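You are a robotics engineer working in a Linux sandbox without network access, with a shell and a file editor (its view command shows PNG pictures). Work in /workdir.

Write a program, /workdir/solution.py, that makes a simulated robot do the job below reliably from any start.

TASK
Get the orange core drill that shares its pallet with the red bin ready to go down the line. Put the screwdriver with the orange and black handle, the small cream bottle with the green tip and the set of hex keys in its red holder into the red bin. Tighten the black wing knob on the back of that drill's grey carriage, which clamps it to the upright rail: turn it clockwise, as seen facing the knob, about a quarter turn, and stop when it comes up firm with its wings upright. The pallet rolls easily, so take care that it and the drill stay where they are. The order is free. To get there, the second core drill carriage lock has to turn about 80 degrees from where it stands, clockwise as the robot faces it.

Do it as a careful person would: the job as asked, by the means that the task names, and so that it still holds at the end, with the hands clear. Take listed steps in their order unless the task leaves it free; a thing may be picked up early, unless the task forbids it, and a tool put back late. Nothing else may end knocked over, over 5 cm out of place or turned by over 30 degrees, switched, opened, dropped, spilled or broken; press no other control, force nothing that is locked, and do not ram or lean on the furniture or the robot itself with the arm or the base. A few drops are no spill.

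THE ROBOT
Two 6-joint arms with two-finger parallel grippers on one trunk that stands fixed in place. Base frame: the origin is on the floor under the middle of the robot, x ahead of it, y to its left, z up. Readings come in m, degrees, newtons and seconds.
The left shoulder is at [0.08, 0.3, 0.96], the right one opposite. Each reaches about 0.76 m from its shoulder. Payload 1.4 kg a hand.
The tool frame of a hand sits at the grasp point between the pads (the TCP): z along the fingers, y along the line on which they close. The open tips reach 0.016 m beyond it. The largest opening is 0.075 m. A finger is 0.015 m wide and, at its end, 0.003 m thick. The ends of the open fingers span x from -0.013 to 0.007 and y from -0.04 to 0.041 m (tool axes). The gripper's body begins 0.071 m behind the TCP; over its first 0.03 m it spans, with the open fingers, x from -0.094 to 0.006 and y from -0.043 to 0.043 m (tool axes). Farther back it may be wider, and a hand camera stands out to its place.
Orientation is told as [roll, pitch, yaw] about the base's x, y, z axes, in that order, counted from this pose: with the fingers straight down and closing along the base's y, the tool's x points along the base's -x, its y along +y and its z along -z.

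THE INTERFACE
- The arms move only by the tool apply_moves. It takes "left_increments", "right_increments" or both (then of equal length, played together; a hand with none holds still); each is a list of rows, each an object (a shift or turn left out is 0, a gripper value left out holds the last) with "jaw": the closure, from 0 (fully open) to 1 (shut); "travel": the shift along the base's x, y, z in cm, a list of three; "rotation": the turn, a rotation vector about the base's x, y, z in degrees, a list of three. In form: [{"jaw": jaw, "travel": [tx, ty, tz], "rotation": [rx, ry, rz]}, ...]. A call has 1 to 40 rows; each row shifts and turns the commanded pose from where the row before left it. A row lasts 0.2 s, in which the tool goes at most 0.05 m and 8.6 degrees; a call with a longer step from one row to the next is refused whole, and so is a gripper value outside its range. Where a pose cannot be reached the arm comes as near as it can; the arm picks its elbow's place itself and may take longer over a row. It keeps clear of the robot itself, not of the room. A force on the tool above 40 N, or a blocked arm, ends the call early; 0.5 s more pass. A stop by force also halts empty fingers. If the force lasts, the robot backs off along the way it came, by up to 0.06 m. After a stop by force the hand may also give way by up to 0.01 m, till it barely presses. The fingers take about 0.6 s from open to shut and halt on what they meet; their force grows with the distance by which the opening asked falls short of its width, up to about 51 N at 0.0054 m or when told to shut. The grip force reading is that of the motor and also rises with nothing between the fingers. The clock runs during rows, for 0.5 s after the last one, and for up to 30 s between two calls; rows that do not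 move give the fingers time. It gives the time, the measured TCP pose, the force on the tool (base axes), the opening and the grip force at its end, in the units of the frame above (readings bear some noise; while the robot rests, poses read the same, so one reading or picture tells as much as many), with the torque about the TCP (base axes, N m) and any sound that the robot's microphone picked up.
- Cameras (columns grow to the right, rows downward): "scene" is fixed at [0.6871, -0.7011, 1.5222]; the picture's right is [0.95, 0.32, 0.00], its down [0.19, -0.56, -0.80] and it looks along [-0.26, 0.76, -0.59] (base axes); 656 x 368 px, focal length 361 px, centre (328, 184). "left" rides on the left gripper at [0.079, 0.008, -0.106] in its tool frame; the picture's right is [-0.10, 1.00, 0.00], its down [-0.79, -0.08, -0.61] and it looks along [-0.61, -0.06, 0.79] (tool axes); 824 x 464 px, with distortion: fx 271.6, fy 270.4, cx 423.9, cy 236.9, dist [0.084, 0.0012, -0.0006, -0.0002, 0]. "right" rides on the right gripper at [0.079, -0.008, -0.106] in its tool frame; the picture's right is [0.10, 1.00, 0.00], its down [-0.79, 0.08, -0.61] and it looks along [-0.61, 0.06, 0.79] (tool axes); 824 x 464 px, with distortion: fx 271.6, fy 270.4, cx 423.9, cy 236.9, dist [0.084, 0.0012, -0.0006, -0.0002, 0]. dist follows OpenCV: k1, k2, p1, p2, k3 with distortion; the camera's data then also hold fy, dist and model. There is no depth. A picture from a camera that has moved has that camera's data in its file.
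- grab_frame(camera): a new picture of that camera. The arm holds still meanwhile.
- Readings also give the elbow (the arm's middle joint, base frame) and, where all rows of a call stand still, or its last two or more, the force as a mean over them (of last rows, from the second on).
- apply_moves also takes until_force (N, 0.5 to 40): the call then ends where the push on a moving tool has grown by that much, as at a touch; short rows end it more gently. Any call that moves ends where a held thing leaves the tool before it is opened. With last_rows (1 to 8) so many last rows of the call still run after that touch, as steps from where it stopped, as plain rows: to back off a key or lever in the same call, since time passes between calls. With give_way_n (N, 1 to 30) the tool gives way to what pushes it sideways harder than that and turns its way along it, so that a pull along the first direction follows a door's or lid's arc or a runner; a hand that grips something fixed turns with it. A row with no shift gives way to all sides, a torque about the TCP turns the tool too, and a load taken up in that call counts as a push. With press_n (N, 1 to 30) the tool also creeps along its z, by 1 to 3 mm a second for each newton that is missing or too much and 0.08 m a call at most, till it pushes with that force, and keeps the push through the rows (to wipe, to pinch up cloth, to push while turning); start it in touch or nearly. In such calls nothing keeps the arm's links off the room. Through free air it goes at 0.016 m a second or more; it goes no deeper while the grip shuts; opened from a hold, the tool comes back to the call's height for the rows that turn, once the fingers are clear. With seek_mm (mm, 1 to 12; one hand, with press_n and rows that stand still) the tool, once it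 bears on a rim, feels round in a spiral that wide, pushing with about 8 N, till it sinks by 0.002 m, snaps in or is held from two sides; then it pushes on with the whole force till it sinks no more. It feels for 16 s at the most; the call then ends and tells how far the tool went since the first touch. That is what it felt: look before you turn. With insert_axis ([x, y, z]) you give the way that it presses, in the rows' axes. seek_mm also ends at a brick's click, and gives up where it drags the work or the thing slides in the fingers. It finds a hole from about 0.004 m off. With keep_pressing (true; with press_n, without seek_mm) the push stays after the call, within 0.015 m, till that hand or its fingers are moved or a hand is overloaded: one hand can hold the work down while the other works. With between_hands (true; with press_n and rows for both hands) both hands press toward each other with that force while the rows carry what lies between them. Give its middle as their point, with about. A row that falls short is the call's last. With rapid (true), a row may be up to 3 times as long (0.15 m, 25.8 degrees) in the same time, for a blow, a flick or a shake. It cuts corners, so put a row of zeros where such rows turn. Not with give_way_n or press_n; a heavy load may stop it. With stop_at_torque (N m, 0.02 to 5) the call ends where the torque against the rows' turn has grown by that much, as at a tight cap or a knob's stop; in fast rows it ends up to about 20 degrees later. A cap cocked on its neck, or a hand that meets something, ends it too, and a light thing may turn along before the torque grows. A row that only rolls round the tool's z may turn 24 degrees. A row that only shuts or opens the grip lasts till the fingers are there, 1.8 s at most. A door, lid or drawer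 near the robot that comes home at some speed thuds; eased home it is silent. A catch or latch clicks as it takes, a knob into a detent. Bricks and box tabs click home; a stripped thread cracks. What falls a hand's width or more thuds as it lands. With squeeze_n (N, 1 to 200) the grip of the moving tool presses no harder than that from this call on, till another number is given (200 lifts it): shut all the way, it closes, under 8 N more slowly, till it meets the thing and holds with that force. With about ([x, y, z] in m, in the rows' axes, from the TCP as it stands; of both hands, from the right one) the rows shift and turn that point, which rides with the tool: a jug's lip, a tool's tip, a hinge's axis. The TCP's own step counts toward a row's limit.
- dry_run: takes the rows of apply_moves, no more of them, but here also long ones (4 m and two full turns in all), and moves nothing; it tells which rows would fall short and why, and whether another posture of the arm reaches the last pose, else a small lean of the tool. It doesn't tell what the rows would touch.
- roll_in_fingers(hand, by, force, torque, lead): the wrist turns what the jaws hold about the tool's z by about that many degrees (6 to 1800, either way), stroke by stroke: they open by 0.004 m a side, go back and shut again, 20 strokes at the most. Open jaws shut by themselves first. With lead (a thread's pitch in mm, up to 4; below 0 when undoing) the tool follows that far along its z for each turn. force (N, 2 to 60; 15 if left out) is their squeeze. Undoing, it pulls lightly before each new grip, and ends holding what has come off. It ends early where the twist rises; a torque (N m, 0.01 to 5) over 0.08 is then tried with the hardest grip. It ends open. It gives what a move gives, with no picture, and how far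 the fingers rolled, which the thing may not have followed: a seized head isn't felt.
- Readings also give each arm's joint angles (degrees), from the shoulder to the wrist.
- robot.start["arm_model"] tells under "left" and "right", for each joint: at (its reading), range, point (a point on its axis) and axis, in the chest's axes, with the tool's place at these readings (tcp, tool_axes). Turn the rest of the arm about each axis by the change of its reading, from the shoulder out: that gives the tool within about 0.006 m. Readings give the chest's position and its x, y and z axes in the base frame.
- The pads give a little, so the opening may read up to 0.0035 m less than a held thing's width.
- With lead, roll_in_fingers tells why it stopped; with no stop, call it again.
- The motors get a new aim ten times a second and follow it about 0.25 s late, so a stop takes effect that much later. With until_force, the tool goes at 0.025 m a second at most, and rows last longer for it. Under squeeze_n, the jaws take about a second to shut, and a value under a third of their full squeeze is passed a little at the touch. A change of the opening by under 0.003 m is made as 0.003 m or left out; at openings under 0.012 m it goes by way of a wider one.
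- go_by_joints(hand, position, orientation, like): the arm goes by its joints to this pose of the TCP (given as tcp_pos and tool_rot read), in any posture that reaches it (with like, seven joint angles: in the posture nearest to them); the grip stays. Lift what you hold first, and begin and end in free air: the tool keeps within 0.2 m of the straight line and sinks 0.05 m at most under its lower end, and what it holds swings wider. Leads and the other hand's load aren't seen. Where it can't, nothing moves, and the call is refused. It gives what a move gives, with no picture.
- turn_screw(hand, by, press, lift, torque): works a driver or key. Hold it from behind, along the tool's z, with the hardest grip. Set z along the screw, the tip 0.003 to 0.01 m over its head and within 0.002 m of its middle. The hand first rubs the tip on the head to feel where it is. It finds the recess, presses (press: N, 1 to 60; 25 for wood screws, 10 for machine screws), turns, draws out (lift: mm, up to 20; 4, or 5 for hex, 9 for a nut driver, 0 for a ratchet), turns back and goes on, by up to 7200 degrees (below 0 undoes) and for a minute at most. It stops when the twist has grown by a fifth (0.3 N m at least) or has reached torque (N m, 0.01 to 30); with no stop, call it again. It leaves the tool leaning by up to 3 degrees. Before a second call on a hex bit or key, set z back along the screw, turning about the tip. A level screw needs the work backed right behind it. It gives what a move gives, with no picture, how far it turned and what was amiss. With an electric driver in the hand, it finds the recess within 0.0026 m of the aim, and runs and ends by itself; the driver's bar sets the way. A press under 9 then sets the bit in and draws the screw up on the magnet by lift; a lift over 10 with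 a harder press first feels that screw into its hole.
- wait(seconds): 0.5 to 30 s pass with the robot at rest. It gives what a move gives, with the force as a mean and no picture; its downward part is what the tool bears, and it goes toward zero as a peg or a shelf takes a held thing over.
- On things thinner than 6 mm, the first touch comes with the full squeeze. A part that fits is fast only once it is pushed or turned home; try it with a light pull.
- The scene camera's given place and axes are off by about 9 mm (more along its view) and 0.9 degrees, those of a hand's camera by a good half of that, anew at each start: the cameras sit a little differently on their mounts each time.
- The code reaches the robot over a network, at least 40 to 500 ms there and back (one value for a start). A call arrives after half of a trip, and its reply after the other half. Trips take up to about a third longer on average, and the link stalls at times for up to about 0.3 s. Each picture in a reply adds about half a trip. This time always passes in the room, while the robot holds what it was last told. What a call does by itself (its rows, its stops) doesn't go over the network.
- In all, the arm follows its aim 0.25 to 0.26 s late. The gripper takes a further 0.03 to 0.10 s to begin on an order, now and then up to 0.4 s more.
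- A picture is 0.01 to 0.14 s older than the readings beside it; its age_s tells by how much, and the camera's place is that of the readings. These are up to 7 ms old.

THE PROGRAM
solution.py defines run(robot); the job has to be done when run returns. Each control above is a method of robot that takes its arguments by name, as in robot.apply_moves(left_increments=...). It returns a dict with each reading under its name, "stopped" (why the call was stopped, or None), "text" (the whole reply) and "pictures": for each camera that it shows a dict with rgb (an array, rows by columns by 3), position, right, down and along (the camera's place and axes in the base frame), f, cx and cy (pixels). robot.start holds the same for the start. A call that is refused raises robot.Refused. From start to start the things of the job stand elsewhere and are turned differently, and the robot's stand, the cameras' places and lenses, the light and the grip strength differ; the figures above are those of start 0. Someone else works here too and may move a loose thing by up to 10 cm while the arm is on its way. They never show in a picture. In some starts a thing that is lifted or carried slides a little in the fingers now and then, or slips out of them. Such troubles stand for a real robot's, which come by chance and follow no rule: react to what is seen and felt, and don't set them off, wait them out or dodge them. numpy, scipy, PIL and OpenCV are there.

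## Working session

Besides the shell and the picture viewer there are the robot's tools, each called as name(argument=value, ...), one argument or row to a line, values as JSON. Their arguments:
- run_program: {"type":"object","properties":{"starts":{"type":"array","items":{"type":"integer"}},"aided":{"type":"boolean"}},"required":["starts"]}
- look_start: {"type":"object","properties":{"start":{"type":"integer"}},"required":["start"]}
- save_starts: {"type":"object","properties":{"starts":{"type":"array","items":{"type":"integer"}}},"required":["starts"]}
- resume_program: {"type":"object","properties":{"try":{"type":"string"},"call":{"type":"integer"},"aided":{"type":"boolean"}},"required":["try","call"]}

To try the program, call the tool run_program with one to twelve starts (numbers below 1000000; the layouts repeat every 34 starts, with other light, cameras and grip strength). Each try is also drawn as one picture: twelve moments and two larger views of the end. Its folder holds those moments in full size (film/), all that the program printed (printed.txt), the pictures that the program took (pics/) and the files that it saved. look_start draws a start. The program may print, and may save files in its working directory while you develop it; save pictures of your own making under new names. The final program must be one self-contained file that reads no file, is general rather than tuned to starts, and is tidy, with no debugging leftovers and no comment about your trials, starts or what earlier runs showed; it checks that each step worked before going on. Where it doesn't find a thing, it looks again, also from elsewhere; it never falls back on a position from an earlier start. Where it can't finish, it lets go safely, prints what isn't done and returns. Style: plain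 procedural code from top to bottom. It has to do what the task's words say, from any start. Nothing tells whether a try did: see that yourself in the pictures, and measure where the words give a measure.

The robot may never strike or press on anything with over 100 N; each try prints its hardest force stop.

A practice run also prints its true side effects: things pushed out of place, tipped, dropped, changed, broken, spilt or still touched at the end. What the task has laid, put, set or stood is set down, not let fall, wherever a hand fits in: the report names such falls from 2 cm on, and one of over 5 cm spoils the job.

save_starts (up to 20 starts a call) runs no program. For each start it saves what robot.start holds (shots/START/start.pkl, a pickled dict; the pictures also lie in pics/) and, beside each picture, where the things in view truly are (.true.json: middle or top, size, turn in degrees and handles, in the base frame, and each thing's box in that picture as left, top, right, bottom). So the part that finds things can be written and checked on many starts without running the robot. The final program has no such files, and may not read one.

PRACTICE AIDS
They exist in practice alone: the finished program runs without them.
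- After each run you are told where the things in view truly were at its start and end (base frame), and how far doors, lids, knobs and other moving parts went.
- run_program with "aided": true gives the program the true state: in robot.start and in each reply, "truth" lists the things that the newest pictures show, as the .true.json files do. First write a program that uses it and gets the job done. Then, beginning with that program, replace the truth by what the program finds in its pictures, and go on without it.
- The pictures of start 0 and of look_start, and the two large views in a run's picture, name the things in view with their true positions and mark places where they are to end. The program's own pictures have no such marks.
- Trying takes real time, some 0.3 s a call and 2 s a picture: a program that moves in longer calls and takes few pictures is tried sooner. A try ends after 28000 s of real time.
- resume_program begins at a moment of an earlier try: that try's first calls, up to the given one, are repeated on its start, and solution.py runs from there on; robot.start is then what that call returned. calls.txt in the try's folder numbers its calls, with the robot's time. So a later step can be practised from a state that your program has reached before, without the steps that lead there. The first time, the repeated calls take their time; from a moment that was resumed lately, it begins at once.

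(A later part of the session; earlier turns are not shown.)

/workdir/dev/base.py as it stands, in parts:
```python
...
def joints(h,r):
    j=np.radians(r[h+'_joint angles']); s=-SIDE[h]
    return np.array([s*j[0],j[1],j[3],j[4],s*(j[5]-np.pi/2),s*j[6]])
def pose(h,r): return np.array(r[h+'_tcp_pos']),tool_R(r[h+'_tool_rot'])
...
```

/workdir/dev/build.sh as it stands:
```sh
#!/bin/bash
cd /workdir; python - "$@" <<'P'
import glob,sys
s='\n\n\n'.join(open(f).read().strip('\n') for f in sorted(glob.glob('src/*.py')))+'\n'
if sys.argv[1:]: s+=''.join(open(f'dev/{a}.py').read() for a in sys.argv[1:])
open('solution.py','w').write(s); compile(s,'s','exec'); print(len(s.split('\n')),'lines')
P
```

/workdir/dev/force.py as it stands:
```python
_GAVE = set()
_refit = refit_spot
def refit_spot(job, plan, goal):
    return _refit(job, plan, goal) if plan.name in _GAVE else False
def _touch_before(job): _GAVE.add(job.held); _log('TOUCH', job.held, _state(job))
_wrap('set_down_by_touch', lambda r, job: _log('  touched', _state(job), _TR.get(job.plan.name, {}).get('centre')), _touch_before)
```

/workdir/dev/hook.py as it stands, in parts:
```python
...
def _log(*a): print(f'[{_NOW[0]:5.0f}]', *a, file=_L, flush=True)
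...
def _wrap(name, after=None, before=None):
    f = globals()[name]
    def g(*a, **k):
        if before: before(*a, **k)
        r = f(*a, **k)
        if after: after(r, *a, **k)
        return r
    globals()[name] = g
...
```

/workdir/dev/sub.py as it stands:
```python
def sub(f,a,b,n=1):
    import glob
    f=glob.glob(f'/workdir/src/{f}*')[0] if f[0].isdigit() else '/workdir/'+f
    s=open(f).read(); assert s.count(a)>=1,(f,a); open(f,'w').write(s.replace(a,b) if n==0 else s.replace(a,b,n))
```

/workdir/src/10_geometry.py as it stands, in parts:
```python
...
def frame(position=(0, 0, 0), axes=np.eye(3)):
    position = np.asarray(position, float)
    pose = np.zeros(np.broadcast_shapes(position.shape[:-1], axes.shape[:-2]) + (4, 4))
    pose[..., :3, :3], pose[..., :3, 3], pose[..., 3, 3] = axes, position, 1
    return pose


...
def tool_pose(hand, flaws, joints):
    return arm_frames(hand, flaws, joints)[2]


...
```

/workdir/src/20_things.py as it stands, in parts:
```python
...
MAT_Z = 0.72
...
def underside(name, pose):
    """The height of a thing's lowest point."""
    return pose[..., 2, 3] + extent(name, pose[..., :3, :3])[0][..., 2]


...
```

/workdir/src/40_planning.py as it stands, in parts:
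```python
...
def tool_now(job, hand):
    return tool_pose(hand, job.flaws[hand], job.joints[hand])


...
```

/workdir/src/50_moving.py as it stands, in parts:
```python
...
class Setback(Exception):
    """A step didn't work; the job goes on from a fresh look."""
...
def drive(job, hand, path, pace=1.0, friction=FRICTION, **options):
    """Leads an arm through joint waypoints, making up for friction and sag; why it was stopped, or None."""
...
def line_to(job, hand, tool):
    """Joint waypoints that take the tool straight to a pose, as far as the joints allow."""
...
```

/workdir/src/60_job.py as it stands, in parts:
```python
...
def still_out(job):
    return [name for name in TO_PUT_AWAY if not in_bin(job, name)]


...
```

run_program(
  starts=[2036,2007,2020,2031],
  aided=true,
)

```text
start 2036: the program ran to its end; ended at 525 s after 186 calls; force stops 0; side effects: none; picture: runs/029_start2036/film.png
truly, at the start (base frame, m): hex key set middle [0.596, -0.075, 0.734], turned -5.0 degrees; parts bin middle [0.516, 0.05, 0.755], turned -96.0 degrees; threadlock bottle middle [0.503, -0.094, 0.782], turned -112.0 degrees; cross screwdriver middle [0.546, -0.286, 0.735], turned 48.0 degrees; second core drill carriage lock middle [0.704, -0.092, 1.094], turned to 90.0 degrees (shut 0.0, open 180.0)
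truly, at the end (base frame, m): hex key set middle [0.559, 0.051, 0.745], turned 65.0 degrees; parts bin middle [0.516, 0.05, 0.755], turned -96.0 degrees; threadlock bottle middle [0.476, 0.031, 0.786], turned -51.0 degrees; cross screwdriver middle [0.512, 0.046, 0.739], turned -41.0 degrees; second core drill carriage lock middle [0.704, -0.092, 1.093], turned to 180.0 degrees (shut 0.0, open 180.0)
truly, parts that move: second core drill carriage lock turns from 0 (shut) to 180 (open) degrees: 90 at the start, 90 to 180 on the way, 180 at the end; second core drill feed shaft turns from 0 (shut) to 360 (open) degrees: 1.3 at the start, 1.3 to 2.3 on the way, 2.3 at the end; second core drill switch turns from -25 (shut) to 25 (open) degrees: -25 at the start, -25 to -25 on the way, -25 at the end; second core drill carriage slides from 0 (shut) to 256 (open) mm: -0.3 at the start, -0.6 to -0.3 on the way, -0.6 at the end; conveyor roller turns from 0 (shut) to 360 (open) degrees: -0 at the start, -0 to 0.3 on the way, 0.3 at the end; conveyor roller turns from 0 (shut) to 360 (open) degrees: -0 at the start, -0 to 0.3 on the way, 0.3 at the end; second pallet turntable turns from 0 (shut) to 360 (open) degrees: -0 at the start, -0.1 to -0 on the way, -0.1 at the end; third core drill carriage lock turns from 0 (shut) to 180 (open) degrees: 0 at the start, 0 to 0 on the way, 0 at the end
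Trying again: no spot for the screwdriver was found.
Trying again: no spot for the screwdriver was found.
Trying again: no spot for the screwdriver was found.
Trying again: no spot for the screwdriver was found.
Trying again: no spot for the screwdriver was found.
Trying again: no spot for the screwdriver was found.
Trying again: no spot for the screwdriver was found.
Trying again: no spot for the hex keys was found.
Trying again: no spot for the hex keys was found.
Trying again: no spot for the hex keys was found.
Trying again: no spot for the hex keys was found.
Trying again: no spot for the hex keys was found.
Trying again: no spot for the hex keys was found.
Trying again: no spot for the hex keys was found.
Trying again: no spot for the bottle was found.
Trying again: no spot for the bottle was found.
Trying again: no spot for the bottle was found.
Trying again: no spot for the bottle was found.
Trying again: no spot for the bottle was found.
Trying again: no spot for the bottle was found.
Trying again: no spot for the bottle was found.
Trying again: no way to move the next thing was found.

start 2007: the program ran to its end; ended at 515 s after 186 calls; force stops 0; side effects: none; picture: runs/029_start2007/film.png
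truly, at the start (base frame, m): hex key set middle [0.418, -0.009, 0.734], turned -23.0 degrees; parts bin middle [0.532, 0.176, 0.755], turned -69.0 degrees; threadlock bottle middle [0.398, -0.204, 0.782], turned 2.0 degrees; cross screwdriver middle [0.413, -0.117, 0.735], turned 12.0 degrees; second core drill carriage lock middle [0.604, -0.042, 1.094], turned to 90.0 degrees (shut 0.0, open 180.0); conveyor roller middle [0.695, -0.265, 0.637], turned to -0.0 degrees (shut 0.0, open 360.0); conveyor roller middle [0.695, -0.39, 0.637], turned to 0.0 degrees (shut 0.0, open 360.0); conveyor roller middle [0.695, 0.362, 0.637], turned to -0.0 degrees (shut 0.0, open 360.0); conveyor roller middle [0.695, 0.235, 0.637], turned to -0.0 degrees (shut 0.0, open 360.0); core drill middle [0.72, -0.04, 1.13], turned 1.0 degrees; conveyor roller middle [0.695, -0.14, 0.637], turned to -0.0 degrees (shut 0.0, open 360.0); second pallet turntable middle [0.695, -0.06, 0.708], turned to -0.0 degrees (shut 0.0, open 360.0); conveyor roller middle [0.695, 0.487, 0.637], turned to -0.0 degrees (shut 0.0, open 360.0); conveyor roller middle [0.695, 0.11, 0.637], turned to -0.0 degrees (shut 0.0, open 360.0); line pallet middle [0.695, -0.06, 0.672], turned 0.0 degrees; conveyor roller middle [0.695, -0.515, 0.637], turned to 0.0 degrees (shut 0.0, open 360.0)
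truly, at the end (base frame, m): hex key set middle [0.571, 0.192, 0.747], turned -39.0 degrees; parts bin middle [0.532, 0.176, 0.755], turned -69.0 degrees; threadlock bottle middle [0.486, 0.182, 0.786], turned 6.0 degrees; cross screwdriver middle [0.535, 0.175, 0.739], turned 50.0 degrees; second core drill carriage lock middle [0.604, -0.042, 1.093], turned to 180.0 degrees (shut 0.0, open 180.0); core drill middle [0.75, 0.615, 1.13], turned -2.0 degrees; third pallet turntable middle [0.695, 0.602, 0.708], turned to -0.0 degrees (shut 0.0, open 360.0); conveyor roller middle [0.695, -0.39, 0.637], turned to 0.0 degrees (shut 0.0, open 360.0); conveyor roller middle [0.695, -0.515, 0.637], turned to 0.0 degrees (shut 0.0, open 360.0); conveyor roller middle [0.695, 0.487, 0.637], turned to -0.0 degrees (shut 0.0, open 360.0); line pallet middle [0.695, 0.602, 0.672], turned 0.0 degrees; conveyor roller middle [0.695, 0.362, 0.637], turned to -0.0 degrees (shut 0.0, open 360.0)
truly, parts that move: second core drill carriage lock turns from 0 (shut) to 180 (open) degrees: 90 at the start, 90 to 180 on the way, 180 at the end; conveyor roller turns from 0 (shut) to 360 (open) degrees: -0 at the start, -0.1 to -0 on the way, -0.1 at the end; conveyor roller turns from 0 (shut) to 360 (open) degrees: 0 at the start, 0 to 0 on the way, 0 at the end; conveyor roller turns from 0 (shut) to 360 (open) degrees: -0 at the start, -0 to -0 on the way, -0 at the end; conveyor roller turns from 0 (shut) to 360 (open) degrees: -0 at the start, -0.1 to -0 on the way, -0.1 at the end; conveyor roller turns from 0 (shut) to 360 (open) degrees: -0 at the start, -0.1 to -0 on the way, -0.1 at the end; second pallet turntable turns from 0 (shut) to 360 (open) degrees: -0 at the start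, -0 to -0 on the way, 0 at the end; conveyor roller turns from 0 (shut) to 360 (open) degrees: -0 at the start, -0 to -0 on the way, -0 at the end
Trying again: no spot for the screwdriver was found.
Trying again: no spot for the screwdriver was found.
Trying again: no spot for the screwdriver was found.
Trying again: no spot for the screwdriver was found.
Trying again: no spot for the screwdriver was found.
Trying again: no spot for the screwdriver was found.
Trying again: no spot for the screwdriver was found.
Trying again: no spot for the hex keys was found.
Trying again: no spot for the hex keys was found.
Trying again: no spot for the hex keys was found.
Trying again: no spot for the hex keys was found.
Trying again: no spot for the hex keys was found.
Trying again: no spot for the hex keys was found.
Trying again: no spot for the hex keys was found.
Trying again: no spot for the bottle was found.
Trying again: no spot for the bottle was found.
Trying again: no spot for the bottle was found.
Trying again: no spot for the bottle was found.
Trying again: no spot for the bottle was found.
Trying again: no spot for the bottle was found.
Trying again: no spot for the bottle was found.
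Trying again: no way to move the next thing was found.

start 2020: the program ran to its end; ended at 675 s after 255 calls; force stops 0; side effects: none; picture: runs/029_start2020/film.png
truly, at the start (base frame, m): hex key set middle [0.495, 0.052, 0.734], turned 154.0 degrees; parts bin middle [0.524, 0.19, 0.755], turned 90.0 degrees; threadlock bottle middle [0.512, -0.036, 0.782], turned -130.0 degrees; cross screwdriver middle [0.434, -0.149, 0.735], turned 36.0 degrees; second core drill carriage lock middle [0.604, 0.008, 1.094], turned to 90.0 degrees (shut 0.0, open 180.0); conveyor roller middle [0.695, -0.34, 0.637], turned to 0.0 degrees (shut 0.0, open 360.0); conveyor roller middle [0.695, 0.285, 0.637], turned to -0.0 degrees (shut 0.0, open 360.0); conveyor roller middle [0.695, -0.215, 0.637], turned to -0.0 degrees (shut 0.0, open 360.0); conveyor roller middle [0.695, 0.412, 0.637], turned to -0.0 degrees (shut 0.0, open 360.0); conveyor roller middle [0.695, 0.16, 0.637], turned to -0.0 degrees (shut 0.0, open 360.0); conveyor roller middle [0.695, -0.465, 0.637], turned to 0.0 degrees (shut 0.0, open 360.0); core drill middle [0.72, 0.01, 1.13], turned 1.0 degrees; conveyor roller middle [0.695, -0.09, 0.637], turned to -0.0 degrees (shut 0.0, open 360.0)
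truly, at the end (base frame, m): hex key set middle [0.586, 0.185, 0.745], turned -108.0 degrees; parts bin middle [0.524, 0.189, 0.755], turned 90.0 degrees; threadlock bottle middle [0.491, 0.165, 0.786], turned 156.0 degrees; cross screwdriver middle [0.525, 0.189, 0.731], turned -31.0 degrees; second core drill carriage lock middle [0.604, 0.007, 1.093], turned to 180.0 degrees (shut 0.0, open 180.0); core drill middle [0.75, 0.665, 1.13], turned -2.0 degrees; conveyor roller middle [0.695, -0.465, 0.637], turned to 0.0 degrees (shut 0.0, open 360.0); conveyor roller middle [0.695, 0.412, 0.637], turned to -0.0 degrees (shut 0.0, open 360.0); third pallet turntable middle [0.695, 0.652, 0.708], turned to -0.0 degrees (shut 0.0, open 360.0); conveyor roller middle [0.695, 0.537, 0.637], turned to -0.0 degrees (shut 0.0, open 360.0); conveyor roller middle [0.695, -0.34, 0.637], turned to 0.0 degrees (shut 0.0, open 360.0)
truly, parts that move: second core drill carriage lock turns from 0 (shut) to 180 (open) degrees: 90 at the start, 90 to 180 on the way, 180 at the end; conveyor roller turns from 0 (shut) to 360 (open) degrees: 0 at the start, 0 to 0 on the way, 0 at the end; conveyor roller turns from 0 (shut) to 360 (open) degrees: -0 at the start, -2.4 to -0 on the way, -2.4 at the end; conveyor roller turns from 0 (shut) to 360 (open) degrees: -0 at the start, -2.4 to -0 on the way, -2.4 at the end; conveyor roller turns from 0 (shut) to 360 (open) degrees: -0 at the start, -0 to -0 on the way, -0 at the end; conveyor roller turns from 0 (shut) to 360 (open) degrees: -0 at the start, -2.4 to -0 on the way, -2.4 at the end; conveyor roller turns from 0 (shut) to 360 (open) degrees: 0 at the start, 0 to 0 on the way, 0 at the end; conveyor roller turns from 0 (shut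) to 360 (open) degrees: -0 at the start, -2.4 to -0 on the way, -2.4 at the end
Trying again: the screwdriver slipped out.
Trying again: the screwdriver slipped out.
Trying again: no spot for the screwdriver was found.
Trying again: no spot for the screwdriver was found.
Trying again: no spot for the screwdriver was found.
Trying again: no spot for the screwdriver was found.
Trying again: no spot for the screwdriver was found.
Trying again: no spot for the screwdriver was found.
Trying again: no spot for the screwdriver was found.
Trying again: no spot for the hex keys was found.
Trying again: no spot for the hex keys was found.
Trying again: no spot for the hex keys was found.
Trying again: no spot for the hex keys was found.
Trying again: no spot for the hex keys was found.
Trying again: no spot for the hex keys was found.
Trying again: no spot for the hex keys was found.
Trying again: no spot for the bottle was found.
Trying again: no spot for the bottle was found.
Trying again: no spot for the bottle was found.
Trying again: no spot for the bottle was found.
Trying again: no spot for the bottle was found.
Trying again: no spot for the bottle was found.
Trying again: no spot for the bottle was found.
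Trying again: no way to move the next thing was found.

start 2031: the program ran to its end; ended at 482 s after 210 calls; force stops 0; side effects: none; picture: runs/029_start2031/film.png
truly, at the start (base frame, m): hex key set middle [0.57, 0.04, 0.734], turned 0.0 degrees; parts bin middle [0.574, 0.209, 0.755], turned 34.0 degrees; threadlock bottle middle [0.471, 0.046, 0.782], turned 157.0 degrees; cross screwdriver middle [0.581, -0.205, 0.735], turned 97.0 degrees; second core drill carriage lock middle [0.704, 0.008, 1.094], turned to 90.0 degrees (shut 0.0, open 180.0)
truly, at the end (base frame, m): hex key set middle [0.609, 0.164, 0.744], turned 22.0 degrees; parts bin middle [0.574, 0.209, 0.755], turned 35.0 degrees; threadlock bottle middle [0.575, 0.264, 0.786], turned -175.0 degrees; cross screwdriver middle [0.582, 0.211, 0.739], turned -23.0 degrees; second core drill carriage lock middle [0.704, 0.008, 1.093], turned to 180.0 degrees (shut 0.0, open 180.0)
truly, parts that move: second core drill carriage lock turns from 0 (shut) to 180 (open) degrees: 90 at the start, 90 to 180 on the way, 180 at the end; second core drill feed shaft turns from 0 (shut) to 360 (open) degrees: 1.3 at the start, 1.3 to 2.3 on the way, 2.3 at the end; second core drill switch turns from -25 (shut) to 25 (open) degrees: -25 at the start, -25 to -25 on the way, -25 at the end; second core drill carriage slides from 0 (shut) to 256 (open) mm: -0.3 at the start, -0.6 to -0.3 on the way, -0.6 at the end; second pallet turntable turns from 0 (shut) to 360 (open) degrees: -0 at the start, -0 to -0 on the way, -0 at the end; conveyor roller turns from 0 (shut) to 360 (open) degrees: -0 at the start, -0 to -0 on the way, -0 at the end; second core drill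 water valve turns from 0 (shut) to 80 (open) degrees: 0 at the start, 0 to 0.1 on the way, 0.1 at the end; third core drill carriage lock turns from 0 (shut) to 180 (open) degrees: 0 at the start, 0 to 0 on the way, 0 at the end
Trying again: no spot for the screwdriver was found.
Trying again: no spot for the screwdriver was found.
Trying again: no spot for the screwdriver was found.
Trying again: no spot for the screwdriver was found.
Trying again: no spot for the screwdriver was found.
Trying again: no spot for the screwdriver was found.
Trying again: no spot for the screwdriver was found.
Trying again: no spot for the hex keys was found.
Trying again: no spot for the hex keys was found.
Trying again: no spot for the hex keys was found.
Trying again: no spot for the hex keys was found.
Trying again: no spot for the hex keys was found.
Trying again: no spot for the hex keys was found.
Trying again: no spot for the hex keys was found.
Trying again: no spot for the bottle was found.
Trying again: no spot for the bottle was found.
Trying again: no spot for the bottle was found.
Trying again: no spot for the bottle was found.
Trying again: no spot for the bottle was found.
Trying again: no spot for the bottle was found.
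Trying again: no spot for the bottle was found.
Trying again: no way to move the next thing was found.
```

```bash
cd /workdir && for s in 2036 2007 2020 2031; do echo == $s; grep -A6 "TOUCH" runs/029_start$s/log.txt | grep -v "search\|look \|^--" | cut -c1-230; done; grep -B8 -A3 "slipped" runs/029_start2020/log.txt | cut -c1-220
```

```text
== 2036
[  165] TOUCH screwdriver bin -17,-1,0 0.0 | knob -19,-4,1 -0.8 | bott -18,-2,0 | hex  -17,-3,0 -0.5 | scre -18,2,-4 4.0
[  189]    TRUTH moved screwdriver [ -2.   0. -13.] tilt 22 
[  189]   jaw right 40 -> 39.8
[  192]   touched bin -17,-1,0 0.0 | knob -19,-4,1 -0.8 | bott -18,-2,0 | hex  -17,-3,0 -0.5 | scre LOST [0.511, 0.046, 0.739]
[  291] TOUCH hex keys bin -18,-2,0 -0.3 | knob -19,-4,1 -0.8 | bott -19,-2,0 | hex  -18,0,2 1.0 | scre -19,3,-5 0.2
[  313]    STOPPED stopped in row 10 (right hand): the force on the tool changed by as much as was asked; the commanded pose now lies on the row's line, as far along as the tool got
[  314]    TRUTH moved hex keys [  5.  -2. -11.] tilt 9 
[  314]   jaw right 48 -> 47.8
[  316]   touched bin -18,-2,0 -0.3 | knob -19,-4,1 -0.8 | bott -19,-2,0 | hex  LOST | scre -20,3,-5 0.2 [0.559, 0.051, 0.745]
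[  421] TOUCH bottle bin -18,3,0 -0.1 | knob -19,-4,1 -0.8 | bott -18,-3,4 | hex  -14,5,-2 1.4 | scre -20,6,-6 1.1
[  445]   jaw right 49 -> 49.1
[  448]   touched bin -18,3,0 -0.1 | knob -19,-4,1 -0.8 | bott LOST | hex  -14,5,-2 1.4 | scre -20,6,-6 1.1 [0.476, 0.031, 0.786]
== 2007
[  166] TOUCH screwdriver bin -0,-1,0 -0.0 | knob -4,1,-2 0.2 | bott -1,-2,0 | hex  -1,-1,0 -0.1 | scre -2,-2,0 2.1
[  185]    TRUTH moved screwdriver [ 6. -6. -9.] tilt 22 
[  185]   jaw left 42 -> 41.7
[  188]   touched bin -0,-1,0 -0.0 | knob -4,1,-2 0.2 | bott -1,-2,0 | hex  -1,-1,0 -0.1 | scre LOST [0.535, 0.175, 0.739]
[  197]   jaw left 0 -> 0.0
[  288] TOUCH hex keys bin -1,0,0 -0.4 | knob -4,1,-2 0.2 | bott -1,-1,0 | hex  2,-2,1 -1.2 | scre -3,-4,-6 1.5
[  309]    STOPPED stopped in row 9 (left hand): the force on the tool changed by as much as was asked; the commanded pose now lies on the row's line, as far along as the tool got
[  310]    TRUTH moved hex keys [ 1. -1. -4.] tilt 10 
[  310]   jaw left 48 -> 47.7
[  313]   touched bin -1,0,0 -0.4 | knob -4,1,-2 0.2 | bott -1,-1,0 | hex  LOST | scre -3,-4,-6 1.5 [0.571, 0.192, 0.747]
[  322]   jaw left 0 -> 0.0
[  414] TOUCH bottle bin 0,-1,0 0.1 | knob -4,1,-2 0.2 | bott -2,3,4 | hex  2,-1,0 -0.8 | scre -2,-5,-6 3.2
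[  440]   jaw left 49 -> 48.8
[  442]   touched bin 0,-1,0 0.1 | knob -4,1,-2 0.2 | bott LOST | hex  2,-1,0 -0.8 | scre -2,-5,-6 3.2 [0.486, 0.182, 0.786]
[  450]   jaw left 0 -> 0.0
== 2020
[  333] TOUCH screwdriver bin 5,2,0 -1.1 | knob 2,-0,-1 -0.1 | bott 5,2,0 | hex  5,-0,0 -0.6 | scre 4,-1,0 -2.7
[  356]    TRUTH moved screwdriver [ -1.   1. -21.] tilt 173 
[  356]   jaw left 41 -> 41.5
[  358]   touched bin 5,2,0 -1.1 | knob 2,-0,-1 -0.1 | bott 5,2,0 | hex  5,-0,0 -0.6 | scre LOST [0.524, 0.19, 0.732]
[  364]   jaw left 0 -> 0.0
[  450] TOUCH hex keys bin 7,1,0 -0.8 | knob 2,-0,-1 -0.1 | bott 5,0,0 | hex  6,0,-0 -0.5 | scre 3,3,4 -1.4
[  472]    TRUTH moved hex keys [ 4.  1. -8.] tilt 8 
[  472]   jaw left 48 -> 47.8
[  474]   touched bin 7,1,0 -0.8 | knob 2,-0,-1 -0.1 | bott 5,0,0 | hex  LOST | scre 2,3,5 -1.4 [0.586, 0.185, 0.745]
[  484]   jaw left 0 -> 0.0
[  577] TOUCH bottle bin 5,1,0 -0.2 | knob 2,-0,-1 -0.1 | bott 6,2,3 | hex  3,1,-2 1.3 | scre 2,5,5 -3.8
[  601]   jaw left 49 -> 49.1
[  603]   touched bin 5,1,0 -0.2 | knob 2,-0,-1 -0.1 | bott LOST | hex  3,1,-2 1.3 | scre 2,6,5 -3.8 [0.491, 0.165, 0.786]
[  610]   jaw left 0 -> 0.0
== 2031
[  144] TOUCH screwdriver bin -5,-4,0 -0.9 | knob -12,-4,-1 -1.2 | bott -9,-4,0 | hex  -7,-5,0 -0.9 | scre -10,-1,-4 2.8
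[  160]    STOPPED stopped in row 3 (right hand): the force on the tool changed by as much as was asked; the commanded pose now lies on the row's line, as far along as the tool got
[  161]    TRUTH moved screwdriver [  0.  -3. -79.] tilt 22 
[  161]   jaw right 44 -> 44.4
[  164]   touched bin -5,-4,0 -0.9 | knob -12,-4,-1 -1.2 | bott -9,-4,0 | hex  -7,-5,0 -0.9 | scre LOST [0.562, -0.058, 0.735]
[  288] TOUCH hex keys bin 1,-1,0 -1.4 | knob -12,-4,-0 -1.2 | bott -8,-4,0 | hex  -5,-3,3 0.4 | scre -7,1,-5 -1.1
[  307]    TRUTH moved hex keys [ 3. -4. -3.] tilt 10 
[  307]   jaw left 48 -> 47.9
[  309]   touched bin 1,-1,0 -1.4 | knob -12,-4,-0 -1.2 | bott -8,-4,0 | hex  LOST | scre -7,1,-5 -1.1 [0.609, 0.164, 0.744]
[  318]   jaw left 0 -> 0.0
[  398] TOUCH bottle bin -5,1,0 -1.5 | knob -12,-4,-0 -1.2 | bott -7,-5,5 | hex  -5,2,-0 -0.9 | scre -10,2,-3 -1.6
[  417]   jaw left 49 -> 49.0
[  419]   touched bin -5,1,0 -1.5 | knob -12,-4,-0 -1.2 | bott LOST | hex  -5,2,-0 -0.9 | scre -10,2,-3 -1.6 [0.575, 0.264, 0.786]
[  427]   jaw left 0 -> 0.0
[  140]   jaw right 71 -> 70.8
[  142] look 19 right links 6 play 0.8: bin 4,2,0 -0.6 | knob 2,-0,-2 -0.1 | bott 2,-1,0 | hex  4,1,0 0.1 | scre 4,-0,1 1.1 
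[  146]   glide right [ 396.6 -181.3  779.3] err [-2.2  0.4 -1.6] 0.3 F [-0.5, -0.3, 2.2] w 70.8
[  146] look 20 right links 6 play 0.4: bin 2,2,0 -3.1 | knob 2,-0,-2 -0.1 | bott 2,-1,0 | hex  4,1,0 0.1 | scre 5,0,1 1.9 
[  150]   glide right [ 397.9 -181.4  739.3] err [-0.6 -0.  -0.7] 0.2 F [1.2, 0.3, -2.4] w 70.8
[  152]   jaw right 0 -> 32.4
[  154]   glide right [ 400.7 -179.6  830.9] err [-1.2 -0.6  1.3] 0.1 F [-0.2, 0.1, -3.1] w 32.4
[  161]    STOPPED stopped in row 18 (right hand): the held thing left the tool; the commanded pose is now the measured one
[  161] SETBACK call 66 the screwdriver slipped out
[  173]   jaw left 0 -> 0.0
[  173] look 21 left links 6 play 0.8: bin 2,0,0 -0.8 | knob 2,-0,-2 -0.1 | bott 2,-1,0 | hex  4,3,0 -0.1 | scre LOST 
[  177] look 22 left links 6 play 0.4: bin 8,-2,0 -0.4 | knob 2,-0,-2 -0.1 | bott 4,3,0 | hex  6,1,0 0.2 | scre LOST 
--
[  232]   jaw left 64 -> 63.9
[  235] look 31 left links 6 play 0.9: bin 8,0,0 -0.6 | knob 2,-0,-2 -0.1 | bott 4,1,0 | hex  5,0,0 -0.1 | scre 5,3,1 1.3 
[  239]   glide left [380.  -15.6 780.1] err [-1.9  1.9 -6. ] 1.0 F [-0.4, -0.6, 1.5] w 63.9
[  239] look 32 left links 6 play 0.3: bin 8,0,0 -0.6 | knob 2,-0,-2 -0.1 | bott 4,1,0 | hex  5,-0,0 -0.0 | scre 5,3,1 0.9 
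[  244]   glide left [380.8 -15.2 740.1] err [-1.5  2.  -2.2] 0.8 F [3.2, -3.1, -1.3] w 63.9
[  247]   jaw left 0 -> 31.9
[  249]   glide left [380.4 -14.4 827.9] err [-0.4  1.1 -4.5] 0.6 F [4.9, -5.6, -3.6] w 31.9
[  253]    STOPPED stopped in row 6 (left hand): the held thing left the tool; the commanded pose is now the measured one
[  253] SETBACK call 102 the screwdriver slipped out
[  257] look 33 left links 6 play 1.0: bin 6,1,0 -0.8 | knob 2,-0,-1 -0.1 | bott 4,1,0 | hex  5,2,0 -0.1 | scre LOST 
[  260] look 34 left links 6 play 0.7: bin 7,-2,0 -0.8 | knob 2,-0,-1 -0.1 | bott 4,3,0 | hex  6,1,0 -0.1 | scre LOST 
[  265] look 35 left links 6 play 1.3: bin 5,-2,0 -1.3 | knob 2,-0,-1 -0.1 | bott 5,3,0 | hex  5,1,0 0.2 | scre LOST 
```

View /workdir/runs/029_start2020/film.png

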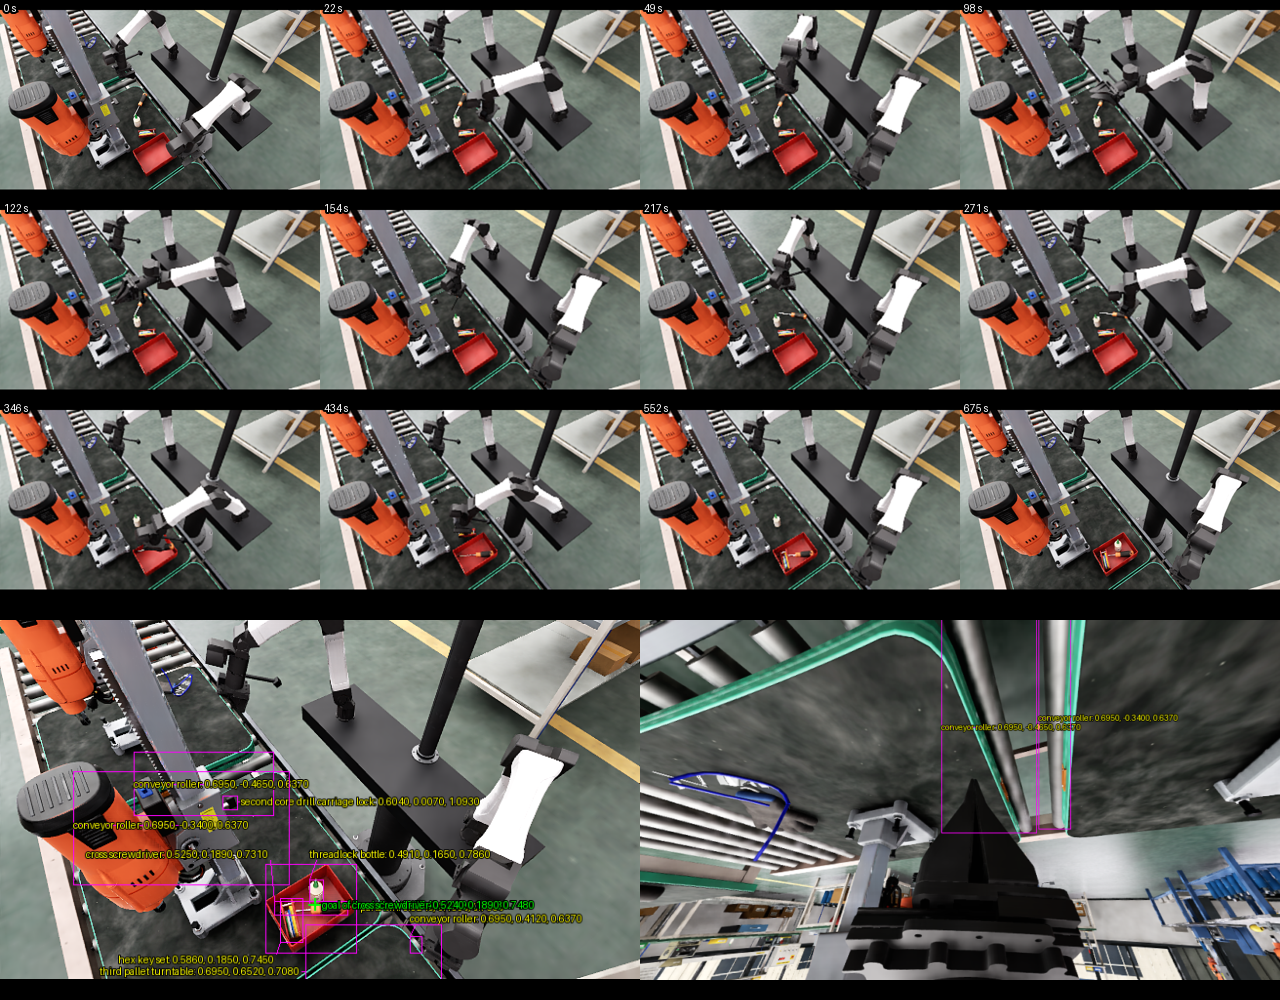

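```bash
cd /workdir && python - <<'E'
import sys; sys.path.insert(0,'/workdir/dev')
from sub import sub
sub('60','''    """Lowers what is held, right where it is, until it meets something, and lets go."""
    hand, height = job.holder, underside(job.held, job.pose[job.held]) - MAT_Z
    drive(job, hand, line_to(job, hand, frame(-height * Z) @ tool_now(job, hand)), 0.3, until_force=10)
    job.lost.add(job.held)
    job.held = job.holder = None
''','''    """Lowers what is held, right where it is, until the hand stays behind its aim, and lets go."""
    hand, start = job.holder, tool_now(job, job.holder)
    for depth in np.arange(0.008, underside(job.held, job.pose[job.held]) - MAT_Z + 0.04, 0.008):
        stopped = drive(job, hand, line_to(job, hand, frame(-depth * Z) @ start), 0.25)
        if stopped or (tool_now(job, hand) - start)[2, 3] + depth > 0.012:
            break
    job.lost.add(job.held)
    job.held = job.holder = None
    drive(job, hand, [job.joints[hand]])
''')
sub('60','''        raise Setback("the bin or the drill wasn't found")
    if not job.held:
''','''        raise Setback("the bin or the drill wasn't found")
    if not still_out(job):
        return
    if not job.held:
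''')
E
cat >> dev/force.py <<'E'
def _after_drive(r, job, hand, path, *a, **k):
    if sys._getframe(2).f_code.co_name == 'set_down_by_touch':
        _log('    step', f'{(tool_now(job, hand) - tool_pose(hand, job.flaws[hand], path[-1]))[2, 3] * 1000:.1f}', 'F', job.robot.last.get(hand + '_ft_force'), _TR.get(job.plan.name, {}).get('centre'))
import sys
_wrap('drive', _after_drive)
E
sed -i 's/    return _refit(job, plan, goal) if plan.name in _GAVE else False/    return _refit(job, plan, goal) if plan.name in _GAVE else False/' dev/force.py; dev/build.sh hook force
```

```text
1721 lines
```

run_program(
  starts=[2031,2014,2023,2010],
  aided=true,
)

```text
start 2031: the program ran to its end; ended at 529 s after 252 calls; force stops 0; side effects: none; picture: runs/030_start2031/film.png
truly, at the start (base frame, m): hex key set middle [0.57, 0.04, 0.734], turned 0.0 degrees; parts bin middle [0.574, 0.209, 0.755], turned 34.0 degrees; threadlock bottle middle [0.471, 0.046, 0.782], turned 157.0 degrees; cross screwdriver middle [0.581, -0.205, 0.735], turned 97.0 degrees; second core drill carriage lock middle [0.704, 0.008, 1.094], turned to 90.0 degrees (shut 0.0, open 180.0)
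truly, at the end (base frame, m): hex key set middle [0.541, 0.22, 0.738], turned -69.0 degrees; parts bin middle [0.574, 0.209, 0.755], turned 34.0 degrees; threadlock bottle middle [0.633, 0.182, 0.786], turned 159.0 degrees; cross screwdriver middle [0.58, 0.208, 0.739], turned -89.0 degrees; second core drill carriage lock middle [0.704, 0.008, 1.093], turned to 180.0 degrees (shut 0.0, open 180.0)
truly, parts that move: second core drill carriage lock turns from 0 (shut) to 180 (open) degrees: 90 at the start, 90 to 180 on the way, 180 at the end; second core drill feed shaft turns from 0 (shut) to 360 (open) degrees: 1.3 at the start, 1.3 to 2.5 on the way, 2.5 at the end; second core drill switch turns from -25 (shut) to 25 (open) degrees: -25 at the start, -25 to -25 on the way, -25 at the end; second core drill carriage slides from 0 (shut) to 256 (open) mm: -0.3 at the start, -0.6 to -0.3 on the way, -0.6 at the end; second pallet turntable turns from 0 (shut) to 360 (open) degrees: -0 at the start, -0.1 to -0 on the way, -0 at the end; second core drill water valve turns from 0 (shut) to 80 (open) degrees: 0 at the start, 0 to 0.1 on the way, 0.1 at the end; third core drill carriage lock turns from 0 (shut) to 180 (open) degrees: 0 at the start, 0 to 0 on the way, 0 at the end; conveyor roller turns from 0 (shut) to 360 (open) degrees: -0 at the start, -0 to 0.3 on the way, 0.3 at the end
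Trying again: no spot for the screwdriver was found.
Trying again: no spot for the screwdriver was found.
Trying again: no spot for the screwdriver was found.
Trying again: no spot for the screwdriver was found.
Trying again: no spot for the screwdriver was found.
Trying again: no spot for the screwdriver was found.
Trying again: no spot for the screwdriver was found.
Trying again: no spot for the hex keys was found.
Trying again: no spot for the hex keys was found.
Trying again: no spot for the hex keys was found.
Trying again: no spot for the hex keys was found.
Trying again: no spot for the hex keys was found.
Trying again: no spot for the hex keys was found.
Trying again: no spot for the hex keys was found.
Trying again: no spot for the bottle was found.
Trying again: no spot for the bottle was found.
Trying again: no spot for the bottle was found.
Trying again: no spot for the bottle was found.
Trying again: no spot for the bottle was found.
Trying again: no spot for the bottle was found.
Trying again: no spot for the bottle was found.

start 2014: the program ran to its end; ended at 674 s after 257 calls; force stops 0; side effects: none; picture: runs/030_start2014/film.png
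truly, at the start (base frame, m): hex key set middle [0.567, -0.098, 0.734], turned 70.0 degrees; parts bin middle [0.486, 0.087, 0.755], turned -80.0 degrees; threadlock bottle middle [0.488, -0.081, 0.782], turned -138.0 degrees; cross screwdriver middle [0.501, -0.296, 0.735], turned -115.0 degrees; second core drill carriage lock middle [0.654, -0.092, 1.094], turned to 90.0 degrees (shut 0.0, open 180.0); core drill middle [0.77, -0.09, 1.13], turned 1.0 degrees; conveyor roller middle [0.745, -0.315, 0.637], turned to -0.0 degrees (shut 0.0, open 360.0); conveyor roller middle [0.745, 0.312, 0.637], turned to -0.0 degrees (shut 0.0, open 360.0); second pallet turntable middle [0.745, -0.11, 0.708], turned to -0.0 degrees (shut 0.0, open 360.0); conveyor roller middle [0.745, -0.19, 0.637], turned to -0.0 degrees (shut 0.0, open 360.0); conveyor roller middle [0.745, 0.185, 0.637], turned to -0.0 degrees (shut 0.0, open 360.0); conveyor roller middle [0.745, -0.44, 0.637], turned to 0.0 degrees (shut 0.0, open 360.0); conveyor roller middle [0.745, 0.437, 0.637], turned to -0.0 degrees (shut 0.0, open 360.0)
truly, at the end (base frame, m): hex key set middle [0.461, 0.056, 0.738], turned -12.0 degrees; parts bin middle [0.487, 0.088, 0.755], turned -80.0 degrees; threadlock bottle middle [0.539, 0.123, 0.786], turned 178.0 degrees; cross screwdriver middle [0.493, 0.095, 0.739], turned 155.0 degrees; second core drill carriage lock middle [0.654, -0.092, 1.093], turned to 180.0 degrees (shut 0.0, open 180.0); core drill middle [0.8, 0.565, 1.13], turned -2.0 degrees; third pallet turntable middle [0.745, 0.552, 0.708], turned to -0.0 degrees (shut 0.0, open 360.0)
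truly, parts that move: second core drill carriage lock turns from 0 (shut) to 180 (open) degrees: 90 at the start, 90 to 180 on the way, 180 at the end; conveyor roller turns from 0 (shut) to 360 (open) degrees: -0 at the start, -0 to 0.3 on the way, 0.3 at the end; conveyor roller turns from 0 (shut) to 360 (open) degrees: -0 at the start, -0 to -0 on the way, -0 at the end; second pallet turntable turns from 0 (shut) to 360 (open) degrees: -0 at the start, -0.1 to -0 on the way, -0.1 at the end; conveyor roller turns from 0 (shut) to 360 (open) degrees: -0 at the start, -0 to 0.3 on the way, 0.3 at the end; conveyor roller turns from 0 (shut) to 360 (open) degrees: -0 at the start, -0 to 0.3 on the way, 0.3 at the end; conveyor roller turns from 0 (shut) to 360 (open) degrees: 0 at the start, 0 to 0 on the way, 0 at the end; conveyor roller turns from 0 (shut) to 360 (open) degrees: -0 at the start, -0 to -0 on the way, -0 at the end
Trying again: the place of the screwdriver has changed.
Trying again: no spot for the screwdriver was found.
Trying again: no spot for the screwdriver was found.
Trying again: no spot for the screwdriver was found.
Trying again: no spot for the screwdriver was found.
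Trying again: no spot for the screwdriver was found.
Trying again: no spot for the screwdriver was found.
Trying again: no spot for the screwdriver was found.
Trying again: no spot for the hex keys was found.
Trying again: no spot for the hex keys was found.
Trying again: no spot for the hex keys was found.
Trying again: no spot for the hex keys was found.
Trying again: no spot for the hex keys was found.
Trying again: no spot for the hex keys was found.
Trying again: no spot for the hex keys was found.
Trying again: no spot for the bottle was found.
Trying again: no spot for the bottle was found.
Trying again: no spot for the bottle was found.
Trying again: no spot for the bottle was found.
Trying again: no spot for the bottle was found.
Trying again: no spot for the bottle was found.
Trying again: no spot for the bottle was found.

start 2023: the program ran to its end; ended at 681 s after 301 calls; force stops 0; side effects: none; picture: runs/030_start2023/film.png
truly, at the start (base frame, m): hex key set middle [0.603, -0.066, 0.734], turned -3.0 degrees; parts bin middle [0.657, 0.088, 0.755], turned 88.0 degrees; threadlock bottle middle [0.473, -0.123, 0.782], turned -73.0 degrees; cross screwdriver middle [0.55, -0.338, 0.735], turned -8.0 degrees; second core drill carriage lock middle [0.704, -0.092, 1.094], turned to 90.0 degrees (shut 0.0, open 180.0)
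truly, at the end (base frame, m): hex key set middle [0.621, 0.064, 0.738], turned 175.0 degrees; parts bin middle [0.66, 0.091, 0.755], turned 87.0 degrees; threadlock bottle middle [0.719, 0.101, 0.786], turned -101.0 degrees; cross screwdriver middle [0.668, 0.087, 0.739], turned -35.0 degrees; second core drill carriage lock middle [0.705, -0.09, 1.093], turned to 179.9 degrees (shut 0.0, open 180.0)
truly, parts that move: second core drill carriage lock turns from 0 (shut) to 180 (open) degrees: 90 at the start, 90 to 180 on the way, 179.9 at the end; second core drill feed shaft turns from 0 (shut) to 360 (open) degrees: 1.3 at the start, 1.3 to 2.5 on the way, 2.5 at the end; second core drill switch turns from -25 (shut) to 25 (open) degrees: -25 at the start, -25 to -25 on the way, -25 at the end; second core drill carriage slides from 0 (shut) to 256 (open) mm: -0.3 at the start, -0.6 to -0.3 on the way, -0.6 at the end; second pallet turntable turns from 0 (shut) to 360 (open) degrees: -0 at the start, -0.7 to -0 on the way, -0.7 at the end; conveyor roller turns from 0 (shut) to 360 (open) degrees: -0 at the start, -0.1 to 2.7 on the way, 2.7 at the end; conveyor roller turns from 0 (shut) to 360 (open) degrees: -0 at the start, -0.1 to 2.6 on the way, 2.6 at the end; third core drill carriage lock turns from 0 (shut) to 180 (open) degrees: 0 at the start, 0 to 0 on the way, 0 at the end
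Trying again: the place of the screwdriver has changed.
Trying again: no spot for the screwdriver was found.
Trying again: no spot for the screwdriver was found.
Trying again: no spot for the screwdriver was found.
Trying again: no spot for the screwdriver was found.
Trying again: no spot for the screwdriver was found.
Trying again: no spot for the screwdriver was found.
Trying again: no spot for the screwdriver was found.
Trying again: no spot for the hex keys was found.
Trying again: no spot for the hex keys was found.
Trying again: no spot for the hex keys was found.
Trying again: no spot for the hex keys was found.
Trying again: no spot for the hex keys was found.
Trying again: no spot for the hex keys was found.
Trying again: no spot for the hex keys was found.
Trying again: no spot for the bottle was found.
Trying again: no spot for the bottle was found.
Trying again: no spot for the bottle was found.
Trying again: no spot for the bottle was found.
Trying again: no spot for the bottle was found.
Trying again: no spot for the bottle was found.
Trying again: no spot for the bottle was found.

start 2010: the program ran to its end; ended at 593 s after 259 calls; force stops 1, the hardest at 40 N; side effects: none; picture: runs/030_start2010/film.png
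truly, at the start (base frame, m): hex key set middle [0.539, 0.037, 0.734], turned 68.0 degrees; parts bin middle [0.585, 0.217, 0.755], turned 113.0 degrees; threadlock bottle middle [0.682, 0.028, 0.782], turned -58.0 degrees; cross screwdriver middle [0.584, -0.153, 0.735], turned -28.0 degrees; second core drill carriage lock middle [0.704, 0.008, 1.094], turned to 90.0 degrees (shut 0.0, open 180.0)
truly, at the end (base frame, m): hex key set middle [0.639, 0.237, 0.745], turned -66.0 degrees; parts bin middle [0.586, 0.215, 0.755], turned 113.0 degrees; threadlock bottle middle [0.542, 0.218, 0.786], turned -116.0 degrees; cross screwdriver middle [0.591, 0.223, 0.739], turned 53.0 degrees; second core drill carriage lock middle [0.704, 0.008, 1.093], turned to 180.0 degrees (shut 0.0, open 180.0)
truly, parts that move: second core drill carriage lock turns from 0 (shut) to 180 (open) degrees: 90 at the start, 90 to 180 on the way, 180 at the end; second core drill feed shaft turns from 0 (shut) to 360 (open) degrees: 1.3 at the start, 1.3 to 2.6 on the way, 2.6 at the end; second core drill switch turns from -25 (shut) to 25 (open) degrees: -25 at the start, -25 to -25 on the way, -25 at the end; second core drill carriage slides from 0 (shut) to 256 (open) mm: -0.3 at the start, -0.6 to -0.3 on the way, -0.6 at the end; second pallet turntable turns from 0 (shut) to 360 (open) degrees: -0 at the start, -0 to -0 on the way, -0 at the end; conveyor roller turns from 0 (shut) to 360 (open) degrees: -0 at the start, -0 to -0 on the way, -0 at the end; second core drill water valve turns from 0 (shut) to 80 (open) degrees: 0 at the start, 0 to 0.2 on the way, 0.2 at the end; conveyor roller turns from 0 (shut) to 360 (open) degrees: -0 at the start, -0.4 to -0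 on the way, -0.3 at the end
Trying again: no spot for the screwdriver was found.
Trying again: no spot for the screwdriver was found.
Trying again: no spot for the screwdriver was found.
Trying again: no spot for the screwdriver was found.
Trying again: no spot for the screwdriver was found.
Trying again: no spot for the screwdriver was found.
Trying again: no spot for the screwdriver was found.
Trying again: no spot for the hex keys was found.
Trying again: no spot for the hex keys was found.
Trying again: no spot for the hex keys was found.
Trying again: no spot for the hex keys was found.
Trying again: no spot for the hex keys was found.
Trying again: no spot for the hex keys was found.
Trying again: no spot for the hex keys was found.
Trying again: the left arm was stopped.
Trying again: no spot for the bottle was found.
Trying again: no spot for the bottle was found.
Trying again: no spot for the bottle was found.
Trying again: no spot for the bottle was found.
Trying again: no spot for the bottle was found.
Trying again: no spot for the bottle was found.
Trying again: no spot for the bottle was found.
```

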